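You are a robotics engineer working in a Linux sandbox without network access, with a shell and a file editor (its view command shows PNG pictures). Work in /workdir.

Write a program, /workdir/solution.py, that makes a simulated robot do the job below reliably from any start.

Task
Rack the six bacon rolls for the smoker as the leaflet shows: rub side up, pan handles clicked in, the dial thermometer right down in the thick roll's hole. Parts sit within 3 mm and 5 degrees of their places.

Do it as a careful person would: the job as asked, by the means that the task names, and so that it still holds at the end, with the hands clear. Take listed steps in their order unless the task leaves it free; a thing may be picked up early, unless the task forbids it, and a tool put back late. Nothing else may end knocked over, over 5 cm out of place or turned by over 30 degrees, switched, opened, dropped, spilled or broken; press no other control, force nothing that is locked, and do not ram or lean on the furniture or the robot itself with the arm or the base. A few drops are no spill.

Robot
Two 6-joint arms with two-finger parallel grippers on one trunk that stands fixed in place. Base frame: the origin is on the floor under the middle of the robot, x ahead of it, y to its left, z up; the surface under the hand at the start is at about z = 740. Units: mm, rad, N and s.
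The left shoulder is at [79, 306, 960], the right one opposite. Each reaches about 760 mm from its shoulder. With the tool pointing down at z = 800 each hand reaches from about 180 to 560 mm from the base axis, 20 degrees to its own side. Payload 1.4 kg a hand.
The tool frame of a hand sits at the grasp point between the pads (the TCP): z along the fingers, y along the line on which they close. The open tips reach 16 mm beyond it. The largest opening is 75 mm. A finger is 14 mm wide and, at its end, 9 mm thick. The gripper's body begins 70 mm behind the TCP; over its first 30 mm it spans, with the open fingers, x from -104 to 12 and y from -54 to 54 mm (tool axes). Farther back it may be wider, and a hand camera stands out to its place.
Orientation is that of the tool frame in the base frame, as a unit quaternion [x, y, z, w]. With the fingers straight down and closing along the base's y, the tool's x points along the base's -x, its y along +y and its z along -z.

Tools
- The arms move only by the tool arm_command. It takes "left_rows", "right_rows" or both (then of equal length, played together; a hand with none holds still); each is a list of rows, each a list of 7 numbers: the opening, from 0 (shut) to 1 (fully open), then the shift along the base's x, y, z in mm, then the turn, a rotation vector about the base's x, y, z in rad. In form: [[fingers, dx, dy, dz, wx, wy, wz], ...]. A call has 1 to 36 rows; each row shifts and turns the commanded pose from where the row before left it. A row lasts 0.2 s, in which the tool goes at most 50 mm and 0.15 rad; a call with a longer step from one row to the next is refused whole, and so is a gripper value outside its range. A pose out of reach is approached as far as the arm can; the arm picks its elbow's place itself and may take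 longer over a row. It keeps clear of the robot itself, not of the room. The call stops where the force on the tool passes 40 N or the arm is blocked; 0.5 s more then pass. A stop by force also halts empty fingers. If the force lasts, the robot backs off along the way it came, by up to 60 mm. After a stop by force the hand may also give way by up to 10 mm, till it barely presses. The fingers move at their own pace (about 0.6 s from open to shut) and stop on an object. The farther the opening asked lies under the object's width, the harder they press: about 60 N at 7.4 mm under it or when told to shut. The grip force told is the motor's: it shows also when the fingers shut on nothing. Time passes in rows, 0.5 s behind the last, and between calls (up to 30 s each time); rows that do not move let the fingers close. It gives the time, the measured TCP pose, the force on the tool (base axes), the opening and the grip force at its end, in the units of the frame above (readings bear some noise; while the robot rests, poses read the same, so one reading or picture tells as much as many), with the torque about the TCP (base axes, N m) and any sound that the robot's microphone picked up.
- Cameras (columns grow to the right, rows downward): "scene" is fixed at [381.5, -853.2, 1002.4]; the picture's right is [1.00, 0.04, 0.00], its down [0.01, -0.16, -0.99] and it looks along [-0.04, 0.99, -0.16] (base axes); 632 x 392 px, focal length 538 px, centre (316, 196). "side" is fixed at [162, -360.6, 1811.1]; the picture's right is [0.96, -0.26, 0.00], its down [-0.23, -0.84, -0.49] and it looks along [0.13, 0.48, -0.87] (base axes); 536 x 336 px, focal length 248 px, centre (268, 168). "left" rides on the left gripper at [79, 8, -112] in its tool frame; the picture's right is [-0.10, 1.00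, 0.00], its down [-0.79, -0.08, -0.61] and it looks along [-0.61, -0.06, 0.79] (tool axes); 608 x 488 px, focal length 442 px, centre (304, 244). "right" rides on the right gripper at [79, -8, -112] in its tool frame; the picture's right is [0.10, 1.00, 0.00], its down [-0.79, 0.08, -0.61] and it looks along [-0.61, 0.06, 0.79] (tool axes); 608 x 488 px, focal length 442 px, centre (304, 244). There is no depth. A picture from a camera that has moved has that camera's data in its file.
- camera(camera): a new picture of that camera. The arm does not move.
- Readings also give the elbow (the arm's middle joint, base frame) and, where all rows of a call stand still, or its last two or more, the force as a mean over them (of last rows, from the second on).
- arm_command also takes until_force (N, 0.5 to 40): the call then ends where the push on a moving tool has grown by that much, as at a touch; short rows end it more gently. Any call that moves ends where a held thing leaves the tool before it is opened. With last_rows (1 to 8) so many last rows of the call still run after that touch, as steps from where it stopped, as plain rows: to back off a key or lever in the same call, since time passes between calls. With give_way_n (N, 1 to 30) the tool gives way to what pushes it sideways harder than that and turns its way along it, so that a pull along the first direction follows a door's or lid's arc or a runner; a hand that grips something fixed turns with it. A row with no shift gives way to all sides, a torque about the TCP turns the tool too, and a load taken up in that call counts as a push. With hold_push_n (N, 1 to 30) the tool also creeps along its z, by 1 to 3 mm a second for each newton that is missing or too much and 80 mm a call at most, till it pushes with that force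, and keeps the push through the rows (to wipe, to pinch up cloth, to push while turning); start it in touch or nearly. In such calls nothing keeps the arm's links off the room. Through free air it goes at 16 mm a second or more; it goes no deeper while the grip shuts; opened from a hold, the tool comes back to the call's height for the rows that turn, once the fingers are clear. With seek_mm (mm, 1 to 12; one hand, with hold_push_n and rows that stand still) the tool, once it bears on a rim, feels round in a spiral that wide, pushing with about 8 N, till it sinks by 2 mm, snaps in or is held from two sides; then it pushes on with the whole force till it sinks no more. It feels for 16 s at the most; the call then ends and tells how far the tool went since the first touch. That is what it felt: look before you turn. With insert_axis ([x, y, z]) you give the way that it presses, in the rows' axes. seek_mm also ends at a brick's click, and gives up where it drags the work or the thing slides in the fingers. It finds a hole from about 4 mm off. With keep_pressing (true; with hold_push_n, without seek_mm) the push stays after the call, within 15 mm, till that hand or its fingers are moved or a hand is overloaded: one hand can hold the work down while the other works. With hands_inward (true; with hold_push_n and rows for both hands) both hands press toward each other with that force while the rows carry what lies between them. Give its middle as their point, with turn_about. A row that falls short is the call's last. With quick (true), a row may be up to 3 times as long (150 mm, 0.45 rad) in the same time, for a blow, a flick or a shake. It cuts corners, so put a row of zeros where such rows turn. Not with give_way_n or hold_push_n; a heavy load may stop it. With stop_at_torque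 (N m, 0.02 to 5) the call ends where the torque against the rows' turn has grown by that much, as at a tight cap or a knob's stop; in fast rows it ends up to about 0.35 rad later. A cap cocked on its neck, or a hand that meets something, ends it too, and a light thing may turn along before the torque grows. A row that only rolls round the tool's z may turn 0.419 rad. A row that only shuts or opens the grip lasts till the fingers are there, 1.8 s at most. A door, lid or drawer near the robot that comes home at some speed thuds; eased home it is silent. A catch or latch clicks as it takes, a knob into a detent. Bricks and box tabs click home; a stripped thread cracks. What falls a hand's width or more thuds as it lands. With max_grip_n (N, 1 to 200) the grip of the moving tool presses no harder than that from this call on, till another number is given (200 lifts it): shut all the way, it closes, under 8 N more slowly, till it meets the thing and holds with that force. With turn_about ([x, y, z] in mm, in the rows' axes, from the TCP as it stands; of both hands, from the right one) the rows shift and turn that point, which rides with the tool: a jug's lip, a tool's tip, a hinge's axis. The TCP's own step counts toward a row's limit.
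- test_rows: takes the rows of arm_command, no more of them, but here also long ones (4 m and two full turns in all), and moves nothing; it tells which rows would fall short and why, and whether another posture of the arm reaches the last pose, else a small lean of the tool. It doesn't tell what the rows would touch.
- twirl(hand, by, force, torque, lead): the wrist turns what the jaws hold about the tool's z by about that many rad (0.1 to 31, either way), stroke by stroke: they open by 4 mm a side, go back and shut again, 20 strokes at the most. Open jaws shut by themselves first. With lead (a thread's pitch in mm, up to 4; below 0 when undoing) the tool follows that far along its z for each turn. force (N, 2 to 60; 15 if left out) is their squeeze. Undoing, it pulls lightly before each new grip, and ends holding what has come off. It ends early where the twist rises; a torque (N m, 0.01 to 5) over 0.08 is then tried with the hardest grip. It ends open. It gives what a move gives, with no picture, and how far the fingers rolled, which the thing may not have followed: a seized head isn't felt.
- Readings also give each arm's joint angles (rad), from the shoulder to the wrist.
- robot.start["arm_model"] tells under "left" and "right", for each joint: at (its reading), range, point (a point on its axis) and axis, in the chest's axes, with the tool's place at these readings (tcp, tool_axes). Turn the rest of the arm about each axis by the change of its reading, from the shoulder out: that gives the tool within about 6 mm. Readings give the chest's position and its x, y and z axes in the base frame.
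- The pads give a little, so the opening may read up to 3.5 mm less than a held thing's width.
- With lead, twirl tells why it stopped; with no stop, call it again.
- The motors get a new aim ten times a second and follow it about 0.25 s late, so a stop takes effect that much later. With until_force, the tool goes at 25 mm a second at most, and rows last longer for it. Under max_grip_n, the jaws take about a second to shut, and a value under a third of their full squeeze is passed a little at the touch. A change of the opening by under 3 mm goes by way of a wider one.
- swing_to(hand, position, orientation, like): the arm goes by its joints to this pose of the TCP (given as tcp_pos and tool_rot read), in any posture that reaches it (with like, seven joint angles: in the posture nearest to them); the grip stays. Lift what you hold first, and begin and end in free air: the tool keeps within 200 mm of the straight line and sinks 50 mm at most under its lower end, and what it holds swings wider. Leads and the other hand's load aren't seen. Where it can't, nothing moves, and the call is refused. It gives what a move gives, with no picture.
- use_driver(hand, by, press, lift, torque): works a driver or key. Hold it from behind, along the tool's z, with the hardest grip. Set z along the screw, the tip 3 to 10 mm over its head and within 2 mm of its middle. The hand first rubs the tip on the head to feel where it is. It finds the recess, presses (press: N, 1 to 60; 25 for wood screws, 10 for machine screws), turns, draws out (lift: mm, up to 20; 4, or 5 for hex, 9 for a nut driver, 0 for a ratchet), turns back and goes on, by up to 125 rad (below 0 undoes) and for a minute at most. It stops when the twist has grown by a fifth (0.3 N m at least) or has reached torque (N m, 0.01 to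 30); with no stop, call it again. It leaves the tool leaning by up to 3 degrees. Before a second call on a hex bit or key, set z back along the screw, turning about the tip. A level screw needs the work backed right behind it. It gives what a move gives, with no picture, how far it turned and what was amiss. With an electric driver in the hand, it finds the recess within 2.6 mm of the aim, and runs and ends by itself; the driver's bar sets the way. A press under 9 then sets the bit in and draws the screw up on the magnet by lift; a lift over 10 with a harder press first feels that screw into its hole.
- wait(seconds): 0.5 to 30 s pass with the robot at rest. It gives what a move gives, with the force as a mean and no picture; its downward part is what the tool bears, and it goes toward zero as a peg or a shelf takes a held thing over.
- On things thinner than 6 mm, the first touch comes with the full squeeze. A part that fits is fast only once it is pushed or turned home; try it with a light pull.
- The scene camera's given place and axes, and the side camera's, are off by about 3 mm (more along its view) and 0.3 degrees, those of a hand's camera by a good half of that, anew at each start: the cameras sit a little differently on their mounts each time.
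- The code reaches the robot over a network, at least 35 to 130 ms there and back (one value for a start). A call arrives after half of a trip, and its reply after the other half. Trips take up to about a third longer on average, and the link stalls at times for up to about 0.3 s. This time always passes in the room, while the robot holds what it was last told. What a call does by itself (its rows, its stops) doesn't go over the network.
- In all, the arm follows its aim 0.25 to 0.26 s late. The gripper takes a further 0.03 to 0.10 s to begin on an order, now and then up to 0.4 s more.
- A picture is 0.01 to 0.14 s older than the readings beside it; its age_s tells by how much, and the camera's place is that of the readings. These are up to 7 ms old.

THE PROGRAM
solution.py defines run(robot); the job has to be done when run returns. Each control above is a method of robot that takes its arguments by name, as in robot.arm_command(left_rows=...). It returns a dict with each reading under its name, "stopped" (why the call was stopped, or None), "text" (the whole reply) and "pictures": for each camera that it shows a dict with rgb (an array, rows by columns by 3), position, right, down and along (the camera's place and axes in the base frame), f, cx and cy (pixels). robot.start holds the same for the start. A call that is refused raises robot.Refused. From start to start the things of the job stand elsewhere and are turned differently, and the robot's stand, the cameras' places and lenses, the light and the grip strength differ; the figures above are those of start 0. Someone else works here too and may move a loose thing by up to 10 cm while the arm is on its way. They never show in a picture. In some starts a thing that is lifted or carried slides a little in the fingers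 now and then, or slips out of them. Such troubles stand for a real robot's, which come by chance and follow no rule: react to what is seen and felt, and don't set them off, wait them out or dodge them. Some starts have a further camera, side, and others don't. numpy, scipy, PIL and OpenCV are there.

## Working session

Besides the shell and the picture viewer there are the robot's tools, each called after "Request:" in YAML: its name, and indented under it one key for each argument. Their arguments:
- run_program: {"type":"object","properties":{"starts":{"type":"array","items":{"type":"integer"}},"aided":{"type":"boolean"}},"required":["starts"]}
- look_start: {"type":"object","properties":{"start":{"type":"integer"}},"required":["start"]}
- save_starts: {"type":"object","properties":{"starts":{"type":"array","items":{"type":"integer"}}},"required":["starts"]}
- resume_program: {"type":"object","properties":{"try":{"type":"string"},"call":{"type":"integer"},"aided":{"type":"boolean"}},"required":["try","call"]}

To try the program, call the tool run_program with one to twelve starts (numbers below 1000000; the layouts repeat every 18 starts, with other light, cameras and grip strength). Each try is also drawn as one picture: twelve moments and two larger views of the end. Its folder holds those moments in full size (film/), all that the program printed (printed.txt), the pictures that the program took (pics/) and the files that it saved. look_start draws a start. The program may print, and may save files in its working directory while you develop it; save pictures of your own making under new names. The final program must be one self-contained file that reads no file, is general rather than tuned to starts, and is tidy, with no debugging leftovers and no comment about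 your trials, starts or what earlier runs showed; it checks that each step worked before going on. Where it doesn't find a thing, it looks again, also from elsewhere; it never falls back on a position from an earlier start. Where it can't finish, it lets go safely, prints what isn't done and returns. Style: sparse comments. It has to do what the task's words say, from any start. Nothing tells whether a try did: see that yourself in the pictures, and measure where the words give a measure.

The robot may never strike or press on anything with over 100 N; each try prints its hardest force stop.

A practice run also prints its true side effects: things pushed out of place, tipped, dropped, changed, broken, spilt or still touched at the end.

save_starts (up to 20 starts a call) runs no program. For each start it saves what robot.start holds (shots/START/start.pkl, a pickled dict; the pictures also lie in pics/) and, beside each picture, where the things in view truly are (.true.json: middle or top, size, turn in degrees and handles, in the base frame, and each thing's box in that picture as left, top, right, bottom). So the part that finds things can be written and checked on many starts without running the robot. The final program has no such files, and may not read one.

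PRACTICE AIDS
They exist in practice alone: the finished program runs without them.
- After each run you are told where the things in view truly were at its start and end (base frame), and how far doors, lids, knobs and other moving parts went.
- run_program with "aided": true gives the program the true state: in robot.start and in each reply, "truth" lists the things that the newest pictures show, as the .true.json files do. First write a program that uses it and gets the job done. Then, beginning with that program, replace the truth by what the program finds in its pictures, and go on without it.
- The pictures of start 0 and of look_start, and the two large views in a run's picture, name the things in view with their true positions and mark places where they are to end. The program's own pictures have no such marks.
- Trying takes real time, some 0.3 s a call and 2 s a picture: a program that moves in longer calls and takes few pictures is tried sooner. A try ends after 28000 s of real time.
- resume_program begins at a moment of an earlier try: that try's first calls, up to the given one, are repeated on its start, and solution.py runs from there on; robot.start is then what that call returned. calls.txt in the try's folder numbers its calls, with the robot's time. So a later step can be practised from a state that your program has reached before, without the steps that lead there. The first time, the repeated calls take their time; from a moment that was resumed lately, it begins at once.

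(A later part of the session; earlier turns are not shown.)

```bash
cd /workdir && cat src/c_vision.py
```

```text
# ---------------------------------------------------------------- matching shapes to a picture

def sample(image, uv):
    uv = np.ascontiguousarray(uv, np.float32)
    flat = uv.reshape(len(uv), -1, 2)
    out = cv2.remap(image, flat, None, cv2.INTER_LINEAR, borderMode=cv2.BORDER_REPLICATE)
    return out.reshape(uv.shape[:-1] + image.shape[2:])


class Lens:
    """A hand camera's projection and the part of its picture that the gripper hides."""

    def __init__(self, data, hand, opening):
        self.hand, self.opening, self.f = hand, opening, data["f"]
        self.centre = np.array([data["cx"], data["cy"]]) - .5
        blind, layers = np.zeros(data["rgb"].shape[:2], np.uint8), []
        for part in (grid((-104, 12), (-62, 62), (-67, -100)), finger(opening, 1, 3),
                     finger(opening, -1, 3)):
            uv = self.project(apply(inv(CAMERA[hand]), part))
            cv2.fillConvexPoly(blind, cv2.convexHull(uv.astype(np.int32)), 1)
            wide = cv2.dilate(blind, np.ones((13, 13)))
            wide[[0, -1]] = wide[:, [0, -1]] = 1
            layers.append(cv2.distanceTransform(1 - wide, cv2.DIST_L2, 3))
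        self.room = np.dstack([layers[2], layers[0]])

    def project(self, X):
        return X[..., :2] / np.maximum(X[..., 2:], 1) * self.f + self.centre

    def room_at(self, uv, X):
        """Pixels to the nearest blind part; the fingers do not hide what is before them."""
        x, y, z = np.moveaxis(apply(CAMERA[self.hand], X), -1, 0)
        before = (z < 25) & ((x > 11) | (x > -12) & (abs(y) < self.opening / 2 + 3))
        return np.where(before, *np.moveaxis(sample(self.room, uv), -1, 0)[::-1])

    def shows(self, X, margin=3):
        return (self.room_at(self.project(X), X) > margin) & (X[..., 2] > 30)

    def flow(self, M, points):
        """How the points' pixels move with a small twist of the thing."""
        X = apply(M, points)
        d = (M[:2, :3] - (X[:, :2] / X[:, 2:])[..., None] * M[2, :3]) * self.f / X[:, 2:, None]
        return np.concatenate([d, np.cross(points[:, None], d)], 2)


class Picture(Lens):
    def __init__(self, data, hand, opening):
        super().__init__(data, hand, opening)
        rgb = data["rgb"].astype(np.float32)
        grey = rgb[-60:, 150:-150].mean((0, 1))
        r, g, b = np.moveaxis(rgb * (grey.mean() / grey) * (62 / grey.mean()) ** .7, 2, 0)
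        light = (r + g + b) / 3 + 12
        # Channels: brightness, orange against blue, red against green.
        self.colour = np.dstack([40 * np.log(light / 74), 90 * (r - b) / light,
                                 45 * (r + b - 2 * g) / light])
        self.blurred = {}

    def chroma(self, pixels):
        level = round(2 * np.log2(max(pixels, .7)))
        if level not in self.blurred:
            self.blurred[level] = cv2.GaussianBlur(self.colour[..., 1:], (0, 0), 2 ** (level / 2))
        return self.blurred[level]

    def likeness(self, colour):
        """From -1 to 1 for each pixel, 0 where it does not tell."""
        light, orange, red = np.moveaxis(cv2.GaussianBlur(self.colour, (0, 0), 1), 2, 0)
        meat = np.maximum(ramp(orange, 55, 70), ramp(red, 5, 11) * ramp(orange, 15, 30))
        if colour == "steel":
            tint = cv2.morphologyEx(abs(orange), cv2.MORPH_BLACKHAT, np.ones((15, 15)))
            like = cv2.dilate(ramp(tint, 8, 22), np.ones((5, 5)))
        else:
            like = {"blue": ramp(-orange, 5, 25), "meat": meat, "streaks": meat,
                    "red": ramp(red, 20, 30) * ramp(orange, 65, 85),
                    "grey": ramp(-abs(orange - 4), -21, -12) * ramp(-abs(light - 4), -28, -20),
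                    "white": np.maximum(ramp(light, 15, 28) * ramp(-abs(orange - 5), -25, -15),
                                        meat / 2),
                    "wood": ramp(light, 8, 20) * ramp(orange, 15, 40) * (1 - meat)}[colour]
        return ((2 * like - 1) * (self.room[..., 0] > 0)).astype(np.float32)


def hidden(X, frames, halves):
    """Whether boxes (camera in each box's frame, half sizes) stand in front of points."""
    out, limit = np.zeros(len(X), bool), 1 - 3 / norm(X)
    middles = inv(frames)[:, :3, 3]
    along = (middles @ X.T / (X * X).sum(1)).clip(0, 1)
    aside = (middles ** 2).sum(1)[:, None] - along * (2 * middles @ X.T - along * (X * X).sum(1))
    for k in np.flatnonzero(aside.min(1, initial=np.inf) < (halves ** 2).sum(1)):
        rays = frames[k, :3, :3] @ X.T + 1e-9
        a, b = ((s * halves[k] - frames[k, :3, 3])[:, None] / rays for s in (-1, 1))
        near, far = np.minimum(a, b).max(0), np.maximum(a, b).min(0)
        out |= (near < far) & (near > 0) & (near < limit)
    return out


def outline(picture, skin, M):
    """Edges where a smooth thing's surface turns out of sight."""
    X = apply(M, skin[:, :3])
    uv = picture.project(X)
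    uv -= uv.mean(0)
    axes, _, _ = np.linalg.svd(uv.T @ uv)
    flat = uv @ axes
    flat /= flat.std(0)
    sector = np.floor(np.arctan2(flat[:, 0], flat[:, 1]) * 24 / np.pi)
    order = np.lexsort((-norm(flat), sector))
    pick = order[np.unique(sector[order], return_index=True)[1]]
    sight = unit(X[pick]) @ M[:3, :3]
    tangent = np.cross(skin[pick, 3:6], sight)
    return edge_rows(skin[pick, :3], unit(tangent))[norm(tangent) > .9]


class View:
    """What the picture holds around a shape's edges and skin, for a pose in the camera."""

    def __init__(self, picture, shape, M, blockers, reach):
        self.picture, self.reach, self.scale = picture, reach, picture.f / norm(M[:3, 3])
        edges, eye, others = shape.edges, inv(M)[:3, 3], blockers
        if shape.skin is not None:
            edges = np.vstack([edges, outline(picture, shape.skin, M)])
        elif shape.solid:
            own = inv(M @ pose(p=shape.boxes[:, :3])), np.maximum(shape.boxes[:, 3:6] - 1.5, .1)
            blockers = [np.concatenate(pair) for pair in zip(blockers, own)]

        def in_sight(points, margin):
            X = apply(M, points)
            return picture.shows(X, margin) & ~hidden(X, *blockers)

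        sight = unit(eye - edges[:, :3])
        a, b = (sight * edges[:, 6:9]).sum(1), (sight * edges[:, 9:12]).sum(1)
        facing = np.where(edges[:, 16] > 0, a * b < 0,
                          (np.maximum(a, b) > .08) | ~edges[:, 6:9].any(1))
        along = (sight * edges[:, 3:6]).sum(1, keepdims=True)
        facing &= abs(along[:, 0]) < .99
        front = edges[:, :3] + 1.3 * edges[:, 15:16] * unit(sight - along * edges[:, 3:6])
        self.edges = edges[facing & in_sight(front, 3 + edges[:, 15] * self.scale)]
        self.share = len(self.edges) / max(facing.sum(), 1)
        self.telltales = edges[:, 17].any() * max(edges[facing, 17].sum(), 10)
        self.skin, self.plain = None, []
        if shape.plain is not None:
            X = apply(M, shape.plain)
            self.plain = picture.project(X[picture.shows(X) & ~hidden(X, *others)])
            # Seen edge-on, a dial is no more than two lines.
            self.telltales /= max(ramp(abs(unit(eye)[2]), .15, .45), .01)
        if shape.skin is not None:
            slant = (unit(eye - shape.skin[:, :3]) * shape.skin[:, 3:6]).sum(1)
            keep = (slant > .35) & in_sight(shape.skin[:, :3], 2 * self.scale)
            self.share = keep.sum() / (slant > .35).sum()
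            if keep.sum() < 30:
                self.edges = self.edges[:0]
            self.skin, self.slant = shape.skin[keep], slant[keep]
        self.empty = len(self.edges) < 8
        if not self.empty:
            self.read_edges(M)
            if self.skin is not None:
                self.skin_uv = picture.project(apply(M, self.skin[:, :3]))
                self.skin_flow = picture.flow(M, self.skin[:, :3])

    def read_edges(self, M):
        """Edge strength across each edge, at half-pixel offsets within reach."""
        picture, edges = self.picture, self.edges
        X = apply(M, edges[:, :3])
        uv, flow = picture.project(X), picture.flow(M, edges[:, :3])
        along = unit((flow[..., :3] @ edges[:, 3:6, None])[..., 0])
        across = along[:, ::-1] * (1, -1)
        self.flow = (across[:, None] @ flow)[:, 0]
        outward = edges[:, 16] * (self.flow[:, :3] * (edges[:, 6:9] + edges[:, 9:12])).sum(1) > 0
        across[outward] *= -1
        self.flow[outward] *= -1
        ray = picture.project(X + edges[:, 15:16] * unit(np.cross(X, edges[:, 3:6] @ M[:3, :3].T)))
        half = abs(((ray - uv) * across).sum(1))
        span = int(self.reach + half.max() + 5)
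        line_uv = uv[:, None] + np.arange(-span, span + .1, .5)[:, None] * across[:, None]
        colour = sum(sample(picture.colour, line_uv + k * along[:, None]) for k in (-1.5, 0, 1.5))
        slope = gaussian_filter1d(colour, 1.4, axis=1, order=1) * 2 / 3
        step, free = edges[:, None, 12:15], picture.room_at(line_uv, X[:, None]) > 0
        self.offsets = np.arange(-self.reach, self.reach + .1, .5)
        row, sides = np.arange(len(edges))[:, None] + 0 * self.offsets, []
        for side in (-1, 1):
            signed = np.where(edges[:, 15:16] > 0, side, -1) * (slope * step).sum(2)
            strength = np.where(step.any(2), np.maximum(signed, 0), norm(slope))
            sides.append(sample(np.float32(np.sqrt(strength * free + 1) - 1),
                                np.dstack([2 * (self.offsets + side * half[:, None] + span), row])))
        self.strength = np.sqrt(sides[0] * sides[1])

    def best_twist(self, S):
        """Searches the twists that S allows, by rounds of random trials."""
        rng, L = np.random.default_rng(0), np.linalg.cholesky(S)
        J, rows = self.flow @ L, np.arange(len(self.flow))
        contrast = self.strength - gaussian_filter1d(self.strength, 16, axis=1)
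        trials = rng.normal(size=(1500, 6)) * .9
        for width in (5, 3.5, 2.5, 1.5, 1):
            wide = gaussian_filter1d(maximum_filter1d(contrast, int(2 * width) + 1), width)
            wide[:, [0, -1]] = 0
            index = np.rint(2 * (trials @ J.T + self.reach)).astype(int)
            score = wide[rows, index.clip(0, wide.shape[1] - 1)].sum(1) - (trials ** 2).sum(1)
            if self.skin is not None:
                some = slice(None, None, 1 + len(self.skin) // 130)
                uv = np.tensordot(np.float32(trials), np.float32(self.skin_flow[some] @ L), (1, 2))
                uv += np.float32(self.skin_uv[some])
                got, known = sample(self.picture.chroma(2 * self.scale), uv), self.skin[some, 6:]
                miss = sum(((got[..., c] - np.float32(known[:, c])) / noise) ** 2
                           for c, noise in enumerate((18, 6)))
                score += 200 * np.exp(-.5 * miss).mean(1)
            best = trials[np.argsort(-score)[:40]]
            step = np.linalg.cholesky(np.linalg.inv(4 * J.T @ J / len(J) / width ** 2
                                                    + 4 * np.eye(6)))
            trials = np.vstack([best, best.repeat(30, 0) + rng.normal(size=(1200, 6)) @ step.T])
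        return L @ best[0]

    def equations(self, tolerance):
        """Normal equations for a twist towards the picture, and the match's quality."""
        s, rows = self.strength, np.arange(len(self.edges))
        peak = np.zeros_like(s)
        peak[:, 1:-1] = s[:, 1:-1] * (s[:, 1:-1] >= np.maximum(s[:, :-2], s[:, 2:]))
        k = (peak * np.exp(-.5 * (self.offsets / 1.5 / tolerance) ** 2)).argmax(1)
        k = k.clip(1, s.shape[1] - 2)
        a, b, c = s[rows, k - 1], peak[rows, k], s[rows, k + 1]
        miss = self.offsets[k] + np.clip(.25 * (a - c) / np.minimum(a - 2 * b + c, -1e-6), -.3, .3)
        noise = max(.6, (.1 if self.skin is None else .5) * self.scale)
        weight = ramp(b, .3, 1.8) / (1 + (miss / max(tolerance, 1.5 * noise)) ** 2) ** 2
        J = self.flow * (weight / noise ** 2)[:, None]
        H, g = J.T @ self.flow, J.T @ miss
        fits = ramp(b, .3, 1.2) * np.exp(-.5 * (miss / 2 / noise) ** 2)
        quality = fits.mean()
        self.proof = fits @ self.edges[:, 17] / self.telltales if self.telltales else 1
        if len(self.plain):
            light, orange, _ = sample(self.picture.colour, self.plain).T
            colourless = ramp(-abs(orange - 4), -28, -18) * ramp(light, -25, -15)
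            quality *= ramp(colourless.mean(), 0, .8)
        if self.skin is None:
            return H, g, quality
        image, likeness = self.picture.chroma(1.3 * self.scale), []
        seen = sample(image, self.skin_uv)
        slope = np.stack([sample(image, self.skin_uv + d) - sample(image, self.skin_uv - d)
                          for d in np.eye(2)], 2) / 2
        for channel, noise in enumerate((9, 2.5)):
            known, got = self.skin[:, 6 + channel], seen[:, channel]
            J = (slope[:, channel, None] @ self.skin_flow)[:, 0]
            miss = known - got
            weight = self.slant / (1 + ((miss - np.median(miss)) / 1.5 / noise) ** 2)
            # The light may shift and scale each colour.
            light = np.c_[np.ones(len(known)), known, self.skin[:, 3:6]]
            both = np.c_[J, miss]
            both -= light @ np.linalg.solve(light.T * weight @ light + np.diag([0, 1e3, 5, 5, 5]),
                                            light.T * weight @ both)
            normal = both.T * weight @ both / noise ** 2 / 4
            H, g = H + normal[:6, :6], g + normal[:6, 6]
            likeness.append(1 - np.mean(np.minimum(miss ** 2, 3 * known.var() + 9 * noise ** 2))
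                            / (2 * known.var() + 2 * noise ** 2))
        return H, g, .3 * quality + .7 * np.mean(likeness)


@dataclass
class Match:
    pose: np.ndarray            # in the camera
    covariance: np.ndarray
    quality: float
    share: float                # how much of the thing is in sight
    telling: bool = False       # nothing else would look like this


def match(picture, shape, guess, S, blockers, least_share):
    """Fits a shape near a guess with covariance S; None if too little of it is in sight."""
    M, view = guess, View(picture, shape, guess, blockers, 6)
    if view.empty or view.share < least_share:
        return None
    blur = np.sqrt(np.percentile((view.flow @ S * view.flow).sum(1), 90))
    for part in (1, .6, .25) if blur > 15 else (1, .25):
        if blur * part > 2 and not view.empty:
            view = View(picture, shape, M, blockers, int(min(3 * blur * part + 6, 60)))
            if not view.empty:
                M = M @ twist(view.best_twist(S * part ** 2))
    prior = np.linalg.inv(S)
    for tolerance in (4, 2.5, 1.5, 1.2, 1) + (1, 1) * (shape.skin is not None):
        view = View(picture, shape, M, blockers, 9)
        if view.empty:
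            return None
        H, g, quality = view.equations(tolerance)
        if tolerance < 2 and quality < shape.good / 2:
            return Match(M, S, quality, view.share)
        last = M
        M = M @ twist(np.linalg.solve(H + prior, g - prior @ untwist(inv(guess) @ M)))
    R = np.linalg.inv(H + spread([1 / 40] * 3, [1 / .4] * 3))
    depth = last[:3, 3] @ last[:3, :3] * shape.blur[2]
    floor = spread([shape.blur[0]] * 3, [shape.blur[1]] * 3)
    floor[:3, :3] += np.outer(depth, depth)
    doubt = max(.85 / max(quality, .3), 1) ** 4 * max(.7 / view.share, 1)
    telling = view.proof > .45
    if telling and shape.plugs:
        # In clutter, a shape fits nearly as well a little to the side.
        beside = [View(picture, shape, pose(p=way * 8 / view.scale) @ last, blockers, 9)
                  for way in (rz(.6) @ QUARTERS)[:, :3, 0]]
        telling = quality > .33 + np.mean([0 if v.empty else v.equations(1)[2] for v in beside])
    return Match(last @ twist(R @ g), R + doubt * floor, quality, view.share, telling)


def wrong_roll(picture, shape, M, blockers):
    """Whether the picture shows a hole in a slim roll, or none in the thick one."""
    X = apply(M, grid(*[np.arange(-6, 7, 1.5)] * 2, [shape.boxes[0, 5] - 1.5]))
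    if (shape not in ROLLS or unit(inv(M)[:3, 3])[2] < .4
            or not all(picture.shows(X) & ~hidden(X, *blockers))):
        return False
    return (np.sort(sample(picture.colour, picture.project(X))[:, 0])[3] < -25) != (shape is THICK)


def which_roll(picture, M, blockers):
    """The kind of roll that fits best at about this pose, and its match."""
    fits = [(shape, found) for shape in ROLLS
            if (found := match(picture, shape, M, spread(5, 5, 5, .2, .1, .1), blockers, .3))
            and not wrong_roll(picture, shape, found.pose, blockers)]
    return max(fits, key=lambda fit: fit[1].quality, default=(None, None))


def scan(picture, camera, rest, taken, edge, number):
    """The likeliest spots of a thing that lies somewhere as in rest, outside the taken hulls."""
    marks = [(colour, weight, p) for colour, weight, points in rest.marks
             for p in apply(rest.pose, points)]
    radius = max(norm(p[:2]) for _, _, p in marks)
    cell = 3 if radius < 150 else 5
    pad = int(radius / cell) + 2
    floor = grid(np.arange(120, 800, 20), np.arange(-740, 760, 20), [TABLE])
    X = apply(inv(camera), floor)
    floor = floor[picture.shows(X) & (X[:, 2] < 700), :2]
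    if not len(floor):
        return []
    corner = floor.min(0) - pad * cell
    size = (np.ptp(floor, axis=0) / cell).astype(int) + 2 * pad + 1
    likeness = {colour: picture.likeness(colour) for colour, _, _ in rest.marks}
    for image, hull in itertools.product(likeness.values(), taken):
        uv = picture.project(apply(inv(camera), hull)).clip(-2000, 2000)
        cv2.fillConvexPoly(image, cv2.convexHull(uv.astype(np.int32)), -.3)
    K = np.array([[picture.f, 0, picture.centre[0]], [0, picture.f, picture.centre[1]], [0, 0, 1]])
    layers = {}
    for colour, z in {(colour, round(p[2] / 4)) for colour, _, p in marks}:
        plane = (inv(camera) @ shift(*corner, 4 * z))[:3, [1, 0, 3]] * (cell, cell, 1)
        layers[colour, z] = cv2.warpPerspective(cv2.GaussianBlur(likeness[colour], (0, 0), 1.5),
                                                K @ plane, size[::-1].tolist(),
                                                flags=cv2.INTER_LINEAR | cv2.WARP_INVERSE_MAP)
        if colour == "streaks":
            disc = cv2.getStructuringElement(cv2.MORPH_ELLIPSE, (9, 9))
            layers[colour, z] = cv2.morphologyEx(layers[colour, z], cv2.MORPH_CLOSE, disc)
    step = min(110 * cell / radius, 10)
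    yaws = degrees(0, max(rest.period - step, 0), step)
    scores = np.zeros((len(yaws), size[0] - 2 * pad, size[1] - 2 * pad), np.float32)
    for score, R in zip(scores, rz(yaws)):
        for colour, weight, p in marks:
            i, j = np.rint(R[:2, :2] @ p[:2] / cell).astype(int) + pad
            score += weight * layers[colour, round(p[2] / 4)][i:i + len(score),
                                                              j:j + score.shape[1]]
    best, which = scores.max(0) / sum(abs(m[1]) for m in marks), scores.argmax(0)
    xy = corner + cell * (pad + np.moveaxis(np.indices(best.shape), 0, -1))
    best[xy[..., 0] < edge] = 0
    found = []
    while len(found) < number and best.max() > .3:
        i = np.unravel_index(best.argmax(), best.shape)
        found.append(shift(*xy[i]) @ rz(yaws[which[i]]))
        best[norm(xy - xy[i]) < 35] = 0
    return found
```

```bash
cd /workdir && cat src/b_shapes.py; cat tmp/t77.py; cat tmp/lie.py
```

```text
# ---------------------------------------------------------------- the things' shapes
# A row of edges: point, tangent, the two faces' normals, colour step outward, wire radius,
# whether it shows only as an outline, and whether it belongs to the thing's telltale part.

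UP = (0, 0, 1)
BLUE_INSIDE, RED_INSIDE = (0, .7, 0), (0, -.35, -1)
BRIGHT_INSIDE, DARK_INSIDE = (-.7, .7, 0), (.7, 0, 0)


def edge_rows(points, tangent, face=(0, 0, 0), other=None, step=(0, 0, 0), radius=0, outline=0):
    parts = points, tangent, face, face if other is None else other, step
    n = len(points)
    return np.hstack([np.broadcast_to(p, (n, 3)) for p in parts] + [[[radius, outline, 0]] * n])


def telltale(edges):
    return [np.c_[rows[:, :-1], np.ones(len(rows))] for rows in edges]


def line(a, b, n, **kind):
    a, b = np.array(a, float), np.array(b, float)
    return edge_rows(a + np.linspace(0, 1, n + 2)[1:-1, None] * (b - a), unit(b - a), **kind)


def circle(middle, r, n, slopes=(0, 0), **kind):
    """Between two faces whose normals lean outward from straight up by these degrees."""
    axes = rz(np.arange(n) * 2 * np.pi / n)
    face, other = ((axes @ ry(np.radians(slope)))[:, :3, 2] for slope in slopes)
    return edge_rows(middle + r * axes[:, :3, 0], axes[:, :3, 1], face, other, **kind)


def rectangle(middle, x, y, n, top=True, **kind):
    corners = np.add(middle, [(x, -y, 0), (x, y, 0), (-x, y, 0), (-x, -y, 0)])
    return np.vstack([line(a, b, n, face=np.cross(unit(b - a), UP), other=UP if top else None,
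                           **kind) for a, b in zip(corners, np.roll(corners, -1, 0))])


def moved_edges(M, edges):
    directions = edges[:, 3:12].reshape(-1, 3, 3) @ M[:3, :3].T
    return np.c_[apply(M, edges[:, :3]), directions.reshape(-1, 9), edges[:, 12:]]


def border(x, y, z, n):
    return rectangle((0, 0, z), x, y, n)[:, :3]


def plate_marks(colour, x, y, z):
    return [(colour, 1, border(x - 9, y - 9, z, 6)), (colour, -1, border(x + 9, y + 9, z, 6)),
            (colour, 1, grid((-x / 2, 0, x / 2), (-y / 2, 0, y / 2), [z]))]


@dataclass(eq=False)
class Rest:
    """A way to lie in which a shape is searched for."""
    pose: np.ndarray
    sigma: tuple
    marks: list                 # (colour, weight, points)
    period: float = 180         # degrees of yaw after which the marks repeat
    variants: tuple = (np.eye(4),)  # poses of the thing that the marks do not tell apart


@dataclass(eq=False)
class Shape:
    name: str
    count: int
    edges: np.ndarray
    boxes: list
    rests: list
    two_way: bool = False       # the same when turned end for end
    blur: tuple = (.15, .003, .002)  # mm, rad and share of the distance that a match is off
    good: float = .65           # least quality of a match
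    glimpse: float = .2         # least share of it that must be in sight for a match
    solid: bool = True
    skin: np.ndarray = None     # surface points, normals and colours
    plain: np.ndarray = None    # points at which it shows no colour
    grasps: np.ndarray = None   # tool poses in the thing's frame
    widths: np.ndarray = None
    dislike: np.ndarray = 0     # cost of each grasp
    squeeze: float = 200
    depth: float = 12           # how far it goes down into its place
    plugs: bool = False         # it has pins that go into holes
    hull: np.ndarray = field(init=False)

    def __post_init__(self):
        self.boxes = np.array(self.boxes, float)
        self.hull = np.vstack([b[:3] + grid(*[np.linspace(-h, h, int(2 + h / 14))
                                              for h in b[3:6] - b[6] / 4]) for b in self.boxes])
        if self.grasps is None:
            # No finger gets under the pan or a board, however thin they are.
            self.boxes += (0, 0, -20, 0, 0, 20, 0)
        else:
            widths, dislike = (x + np.zeros(len(self.grasps)) for x in (self.widths, self.dislike))
            points = apply(inv(self.grasps), self.edges[:, :3])
            fit = ~in_fingers(points, widths[:, None] + 7).any(1) | (not self.plugs)
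            self.grasps, self.widths, self.dislike = self.grasps[fit], widths[fit], dislike[fit]


FLAT = (12, 12, .1, .001, .001, .12)
LOOSE = (8, 8, 10, .25, .25, .2)
QUARTERS = rz(degrees(0, 270, 90))
HEADINGS = QUARTERS[::2]
PITCHES = ry(degrees(-52.5, 52.5, 7.5))
SOCKETS = grid((-40, 40), (-139, 139), [29.5])
PAN_FLOOR = 4
GRIP = 72                       # of a handle, over its pins' ends
BLOCK = np.array([135, -90, 80])
HANDLE_BLOCKS = grid([136], (-75, 75), [36])


def pan_shape():
    edges = [rectangle((0, 0, 22.6), 123, 128, 26, step=BLUE_INSIDE, outline=1),
             rectangle((0, 0, .9), 122.4, 126.4, 26, top=False, step=BLUE_INSIDE)]
    edges += [circle(s, 7.5, 12, step=BRIGHT_INSIDE) for s in SOCKETS]
    edges += [circle(s - (0, 0, 1.4), 3, 8, step=DARK_INSIDE) for s in SOCKETS]
    boxes = [(0, 0, 2, 122, 126, 2, 0)] + [(x, y, 15, 7.5, 7.5, 15, 2) for x, y, _ in SOCKETS]
    for s in (-1, 1):
        boxes += [(121.3 * s, 0, 11.3, 1.7, 128, 11.3, 0), (0, 126.3 * s, 11.3, 123, 1.7, 11.3, 0)]
    rest = Rest(shift(z=TABLE), FLAT, plate_marks("blue", 123, 128, 12), 90, QUARTERS[:2])
    return Shape("pan", 1, np.vstack(edges), boxes, [rest], two_way=True, blur=(.15, .001, .001),
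                 glimpse=.04)


def rack_board_shape():
    edges = [rectangle((0, 0, 8.7), 165, 140, 14, outline=1)]
    edges += telltale(rectangle(b, 13, 55, 5) for b in HANDLE_BLOCKS)
    boxes = [(0, 0, 5, 165, 140, 5, 0)] + [(x, y, 23, 13, 55, 13, 0) for x, y, _ in HANDLE_BLOCKS]
    rest = Rest(shift(z=TABLE), FLAT, plate_marks("wood", 165, 140, 9), variants=QUARTERS)
    return Shape("rack board", 1, np.vstack(edges), boxes, [rest], blur=(.5, .003, .002), good=.75)


def meat_board_shape():
    block = [rectangle(BLOCK - (0, 0, 70), 20, 20, 4, top=False, step=DARK_INSIDE)]
    for x, y in grid((-1, 1), (-1, 1)):
        corner = BLOCK + (20 * x, 20 * y, 0)
        block.append(line(corner - (0, 0, 70), corner, 5, face=(x, 0, 0), other=(0, y, 0),
                          outline=1))
    edges = [rectangle((0, 0, 9.5), 165, 122.5, 14, step=BRIGHT_INSIDE, outline=1)]
    edges += telltale(block)
    boxes = [(0, 0, 5, 165, 122.5, 5, 0), (*BLOCK[:2], 45, 20, 20, 35, 0)]
    rest = Rest(shift(z=TABLE), FLAT, plate_marks("white", 165, 122.5, 9), variants=HEADINGS)
    return Shape("meat board", 1, np.vstack(edges), boxes, [rest], blur=(.5, .003, .002), good=.75,
                 glimpse=.12)


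def rack_shape():
    wires, boxes = [], []
    for s in (-1, 1):
        wires += [((55 * s, -119.2, 2), (55 * s, 119.2, 2), 18),
                  ((-55, 119.2 * s, 2), (55, 119.2 * s, 2), 8),
                  ((-27, 39 * s, 25), (27, 39 * s, 25), 5)]
        boxes += [(55 * s, 0, 2, 2, 121, 2, 2), (0, 119.2 * s, 2, 57, 2, 2, 2),
                  (0, 39 * s, 24, 29, 3, 3, 2), (27 * s, 0, 11.8, 2, 100, 2, 2),
                  (0, 117 * s, 14, 29, 3, 13, 2)]
        for y in (-78, 0, 78):
            wires.append(((27 * s, y - 16.3, 11.8), (27 * s, y + 16.3, 11.8), 4))
            wires += [((27 * s, y + 16.3 * u, 11.8), (27 * s, y + 39 * u, 25), 3) for u in (-1, 1)]
    edges = np.vstack([line(*w, radius=2) for w in wires])
    marks = [("steel", 1, edges[:, :3]),
             ("steel", -1, grid((-42, 0, 42), np.linspace(-100, 100, 8), [6]))]
    leaning = [ry(a) @ DOWN @ shift(z=-8.5 - 5 * abs(np.sin(a))) for a in degrees(-40, 40, 5)]
    grasps = chain(shift(z=11.8) @ rz(np.pi / 2), HEADINGS, leaning)
    rests = [Rest(shift(z=TABLE + z), sigma, marks, variants=pose(p=grid([0], (0, -78, 78), [0])))
             for z, sigma in ((10, (6, 6, .5, .004, .004, .08)), (8, LOOSE), (25, LOOSE))]
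    return Shape("rack", 2, edges, boxes, rests, two_way=True, blur=(.2, .003, .003), good=.68,
                 glimpse=.1, solid=False, grasps=grasps, widths=58, depth=19)


def handle_shape():
    edges = [line((-28, 0, 0), (28, 0, 0), 16, radius=8.9, step=RED_INSIDE)]
    boxes = [(0, 0, 0, 29, 9, 9, 8)]
    ends = np.vstack([circle((0, 0, z), r, 18, slopes, step=RED_INSIDE, outline=1)
                      for z, r, slopes in ((0, 7.4, (0, 45)), (-1.5, 8.9, (45, 90)))])
    bend = apply(shift(34, 0, -6) @ ry(degrees(0, 90, 30)), [(0, 0, 6)])[:, 0]
    leg = [moved_edges(shift(29) @ ry(np.pi / 2), ends), circle((40, 0, -48), 5.9, 12),
           line((40, 0, -48), bend[-1], 9, radius=3), line((40, 0, -70), (40, 0, -51), 4, radius=3)]
    leg += [line(a, b, 1, radius=3) for a, b in zip(bend, bend[1:])]
    for M in HEADINGS:
        edges += telltale(moved_edges(M, rows) for rows in leg)
        boxes.append((40 * M[0, 0], 0, 37 - GRIP, 3, 3, 37, 3))
    marks = [("red", 1, grid(np.linspace(-26, 26, 6), (-4, 4), [0])),
             ("red", -.5, border(38, 17, 0, 4))]
    tilts = rx(np.radians([90, -90, 55, -55, 125, -125]))
    rests = [Rest(shift(z=TABLE + 12 + GRIP), (8, 8, 3, .05, .02, .2), marks),
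             Rest(shift(z=TABLE + 18), (6, 6, 8, .15, .1, .15), marks, variants=tilts),
             Rest(shift(z=TABLE + 50), (8, 8, 14, .2, .25, .15), marks, variants=tilts)]
    grasps = chain(rx(degrees(-120, 120, 10)), HEADINGS, PITCHES, DOWN,
                   [shift(z=-back) for back in (2, 6, 10)])
    dislike = 4 * ramp(abs(grasps[:, 0, 2]), .05, .4) + (norm(grasps[:, :3, 3]) - 2) / 4
    return Shape("handle", 2, np.vstack(edges), boxes, rests, two_way=True, blur=(.25, .008, .005),
                 good=.58, grasps=grasps, widths=18.5, dislike=dislike, depth=21.5, plugs=True)


def thermometer_shape():
    dial = [circle((0, 0, 0), 21.5, 14), circle((0, 0, -.7), 23.3, 32, (0, 90), outline=1),
            circle((0, 0, -10.7), 23.3, 32, (90, 135), outline=1),
            circle((0, 0, -13.6), 20.2, 32, (135, 180)),
            line((0, 0, -1), (0, 0, -10), 2, radius=23.3)]
    edges = [*telltale(dial), line((0, 0, -19), (0, 0, -76), 16, radius=2)]
    boxes = [(0, 0, -6.5, x, y, 6.5, 2) for x, y in ((23.3, 8), (8, 23.3), (17.5, 17.5))]
    boxes.append((0, 0, -46, 2, 2, 35, 2))
    face = [("white", 1, circle((0, 0, 0), 15, 12)[:, :3]),
            ("white", -1, circle((0, 0, 0), 29, 12)[:, :3])]
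    steel = [("grey", 1, circle((0, 0, 0), 8, 12)[:, :3]),
             ("grey", -1, circle((0, 0, 0), 31, 12)[:, :3])]
    lying, leaning = (chain(rz(degrees(0, 330, 30)), ry(np.array(tilts)), shift(z=10))
                      for tilts in ([1.45], [.7, 1.3, 1.9]))
    rests = [Rest(shift(z=TABLE + 102), (6, 6, 4, .03, .03, .01), face, 0),
             Rest(shift(z=TABLE + 26), (7, 7, 6, .12, .12, .18), steel, 0,
                  [DOWN @ shift(z=21), *lying]),
             Rest(shift(z=TABLE + 60), (8, 8, 14, .2, .2, .18), steel, 0, leaning)]
    spins, upright = rz(degrees(0, 345, 15)), ry(degrees(-120, 120, 10))
    sideways = ry(np.r_[degrees(70, 120, 5), -degrees(70, 120, 5)])
    by_rim = np.vstack([chain(shift(z=-6), spins, upright, DOWN @ shift(z=-8)),
                        chain(shift(z=-1), spins, sideways, DOWN @ shift(z=-11))])
    by_faces = chain(shift(z=-7), spins, rx(np.radians([90, -90])), shift(z=-26))
    by_stem = chain(shift(z=-50), spins, ry(degrees(50, 310, 13)), DOWN @ shift(z=-7))
    counts = [len(by_rim), len(by_faces), len(by_stem)]
    dislike = np.r_[8 * ramp(by_rim[:, 2, 0], -.4, .1) + norm(by_rim[:, :3, 3] - (0, 0, -6)) - 8,
                    np.repeat([8, 16], counts[1:])]
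    plain = np.vstack([circle((0, 0, -6), r, 12)[:, :3] for r in (8, 17)] + [edges[-1][:, :3]])
    return Shape("thermometer", 1, np.vstack(edges), boxes, rests, blur=(.2, .008, .004), good=.6,
                 plain=plain, grasps=np.vstack([by_rim, by_faces, by_stem]),
                 widths=np.repeat([47, 14, 4], counts), dislike=dislike, squeeze=30, depth=32.5,
                 plugs=True)


# The slim roll on a capsule-shaped grid, from its open end on and from its top round:
# distance from the capsule's spine, orange and red. Each character is a level from "0" up.
ROLL_TABLE = """
@@ROLL@@
"""


def roll_shape(name, count, scale, edges):
    rows = np.array([[[ord(c) - ord("0") for c in part] for part in row.split()]
                     for row in ROLL_TABLE.replace("~", "\\").strip().splitlines()])
    n, _, m = rows.shape
    arc = ((np.arange(n) + .5) / n - .5) * (60 + 20 * np.pi)
    spine = np.clip(arc, -30, 30)
    way = chain(rx(-np.arange(m) * 2 * np.pi / m), ry((arc - spine) / 20))[:, :3, 2]
    points = way.reshape(m, n, 3).swapaxes(0, 1) * (10 + .3 * rows[:, 0, :, None])
    points[..., 0] += spine[:, None]
    points *= scale
    normals = unit(np.cross(np.gradient(points, axis=0),
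                            np.roll(points, -1, 1) - np.roll(points, 1, 1)))
    skin = np.dstack([points, normals, 1.6 * rows[:, 1], .7 * rows[:, 2] - 12]).reshape(-1, 8)
    half = np.multiply((51, 21.3, 18), scale)
    marks = [("meat", 1, grid(np.linspace(-42, 40, 7), (-11, 0, 11), [6]) * scale),
             ("meat", -.5, border(half[0] + 12, half[1] + 10, 0, 5))]
    streaks = [("streaks", *mark[1:]) for mark in marks]
    end = [("streaks", 1, circle((0, 0, 40), 12, 8)[:, :3]),
           ("streaks", 1, grid([0], [0], (-30, -15, 0, 15)))]
    round_it = chain(rx(degrees(-180, 172.5, 7.5)), HEADINGS)
    off_middle = chain([shift(-24), shift(24)], round_it, PITCHES[1::2])
    grasps = np.vstack([chain(round_it, PITCHES), off_middle]) @ DOWN @ shift(z=-11)
    widths = 2 * np.hypot(half[1] * grasps[:, 1, 1], half[2] * grasps[:, 2, 1])
    dislike = (grasps[:, 2, 1] / .4) ** 2 + 8 * (abs(grasps[:, 0, 3]) > 12)
    upright, tipped = (chain(rx(np.radians(tilts)), HEADINGS)
                       for tilts in ([0, 40, -40], [80, -80, 125, -125, 180]))
    low, high = (6, 6, 7, .25, .12, .15), (8, 8, 12, .25, .25, .15)
    rests = [Rest(shift(z=TABLE + half[2] + 9), low, marks, variants=upright),
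             Rest(shift(z=TABLE + half[1] + 6), low, streaks, variants=tipped),
             Rest(shift(z=TABLE + half[2] + 36), high, streaks, variants=[*upright, *tipped]),
             Rest(shift(z=TABLE + half[0] + 7), (8, 8, 8, .05, .05, .3), end, 0,
                  chain(rz(degrees(0, 315, 45)), ry(np.radians([90, -90]))))]
    return Shape(name, count, edges, [(0, 0, 0, *half, .6 * half[2])], rests,
                 blur=(.3, .01, .008), good=.62, skin=skin, grasps=grasps, widths=widths,
                 dislike=dislike, squeeze=22)


HOLE_TOP = 21
PAN, RACK_BOARD, MEAT_BOARD = pan_shape(), rack_board_shape(), meat_board_shape()
BOARDS = RACK_BOARD, MEAT_BOARD
RACK, HANDLE, THERMOMETER = rack_shape(), handle_shape(), thermometer_shape()
SLIM = roll_shape("slim roll", 5, (1.007, 1.007, 1.007), np.zeros((0, 18)))
THICK = roll_shape("thick roll", 1, (1.063, 1.281, 1.281),
                   circle((0, 0, HOLE_TOP), 3.6, 12, step=DARK_INSIDE))
ROLLS = SLIM, THICK


def kin(shape):
    return ROLLS if shape in ROLLS else (shape,)
import sys; sys.path.insert(0,'dev')
from replay import *
def redo(L,n,w=None):
    s=byn(L,n); w=w or restore(s['pre']); w.moved(s['hand'],readq(s)); p=pic(s); t0=time.process_time(); seen=w.track(p) if w.sure_of(s['hand']) else {}
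    for ss in s['wanted']: w.discover(p,tuple(SH[x] for x in ss),seen,False)
    return w,seen,s
if __name__=='__main__':
  B=load('042_start314'); w,seen,s=redo(B,10)
  print([(t.shape.name,t.pose[:3,3].round().tolist()) for t in w.things])
  A=load('042_start310'); ims=[]
  for n in (410,416,454):
    w,seen,s=redo(A,n); t=w.held('right'); print(n,seen.get(t),np.degrees(np.arccos(w.where(t)[2,2])),[u['tilt'] for u in s['truth'] if 'handle' in u['name']])

_finish = Job.finish
del STEPS[-1]; del SLOTS[-2:]
def finish(self):
    w = self.world; rng = np.random.default_rng(int(self.robot.start['pictures']['left']['rgb'].sum()) % 100000); slot = SLOTS[-1]
    whole = list(STEPS); del STEPS[-1]; _finish(self); STEPS[:] = whole[-1:]
    for k in range(3):
        t, = w.all(THERMOMETER); board, = w.all(MEAT_BOARD)
        try:
            for _ in range(60):
                xy = BLOCK[:2] + rz(rng.uniform(0, 7))[:2, 0] * rng.uniform(45, 110); R = rz(rng.uniform(0, 7)) @ ry(np.pi / 2)
                M = shift(*xy, 38) @ R @ shift(z=40); pts = apply(board.pose @ M, THERMOMETER.hull)
                if w.clearance(pts[None], t)[0] < 4: continue
                places = [Place(board, M @ s) for s in rz(degrees(0, 330, 30))]
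                cost, *how = Plan(w, t, places).pick()
                if cost < 60: break
            else: continue
            self.done.pop(slot, None); self.pick(t, *how); cost, place = Plan(w, t, places).put(); hand = t.holder
            self.travel(hand, self.tool_over(t, place, 40)); self.move(hand, self.tool_over(t, place, 0), pace=6); note('DROP', w.where(t)[:3, 3], w.where(t)[:3, 2]); print('laid', xy.round(), w.where(t)[:3, 2].round(1))
            w.hand_over(t, None); self.set_fingers(hand, 75); t.lost = True; self.back_off(); w.sore = {h: [] for h in SIDE}; self.tries.clear()
        except Mishap as m: print('prestep', m); self.back_off()
        _finish(self); print('inserted after', self.tries[slot])
Job.finish = finish
```

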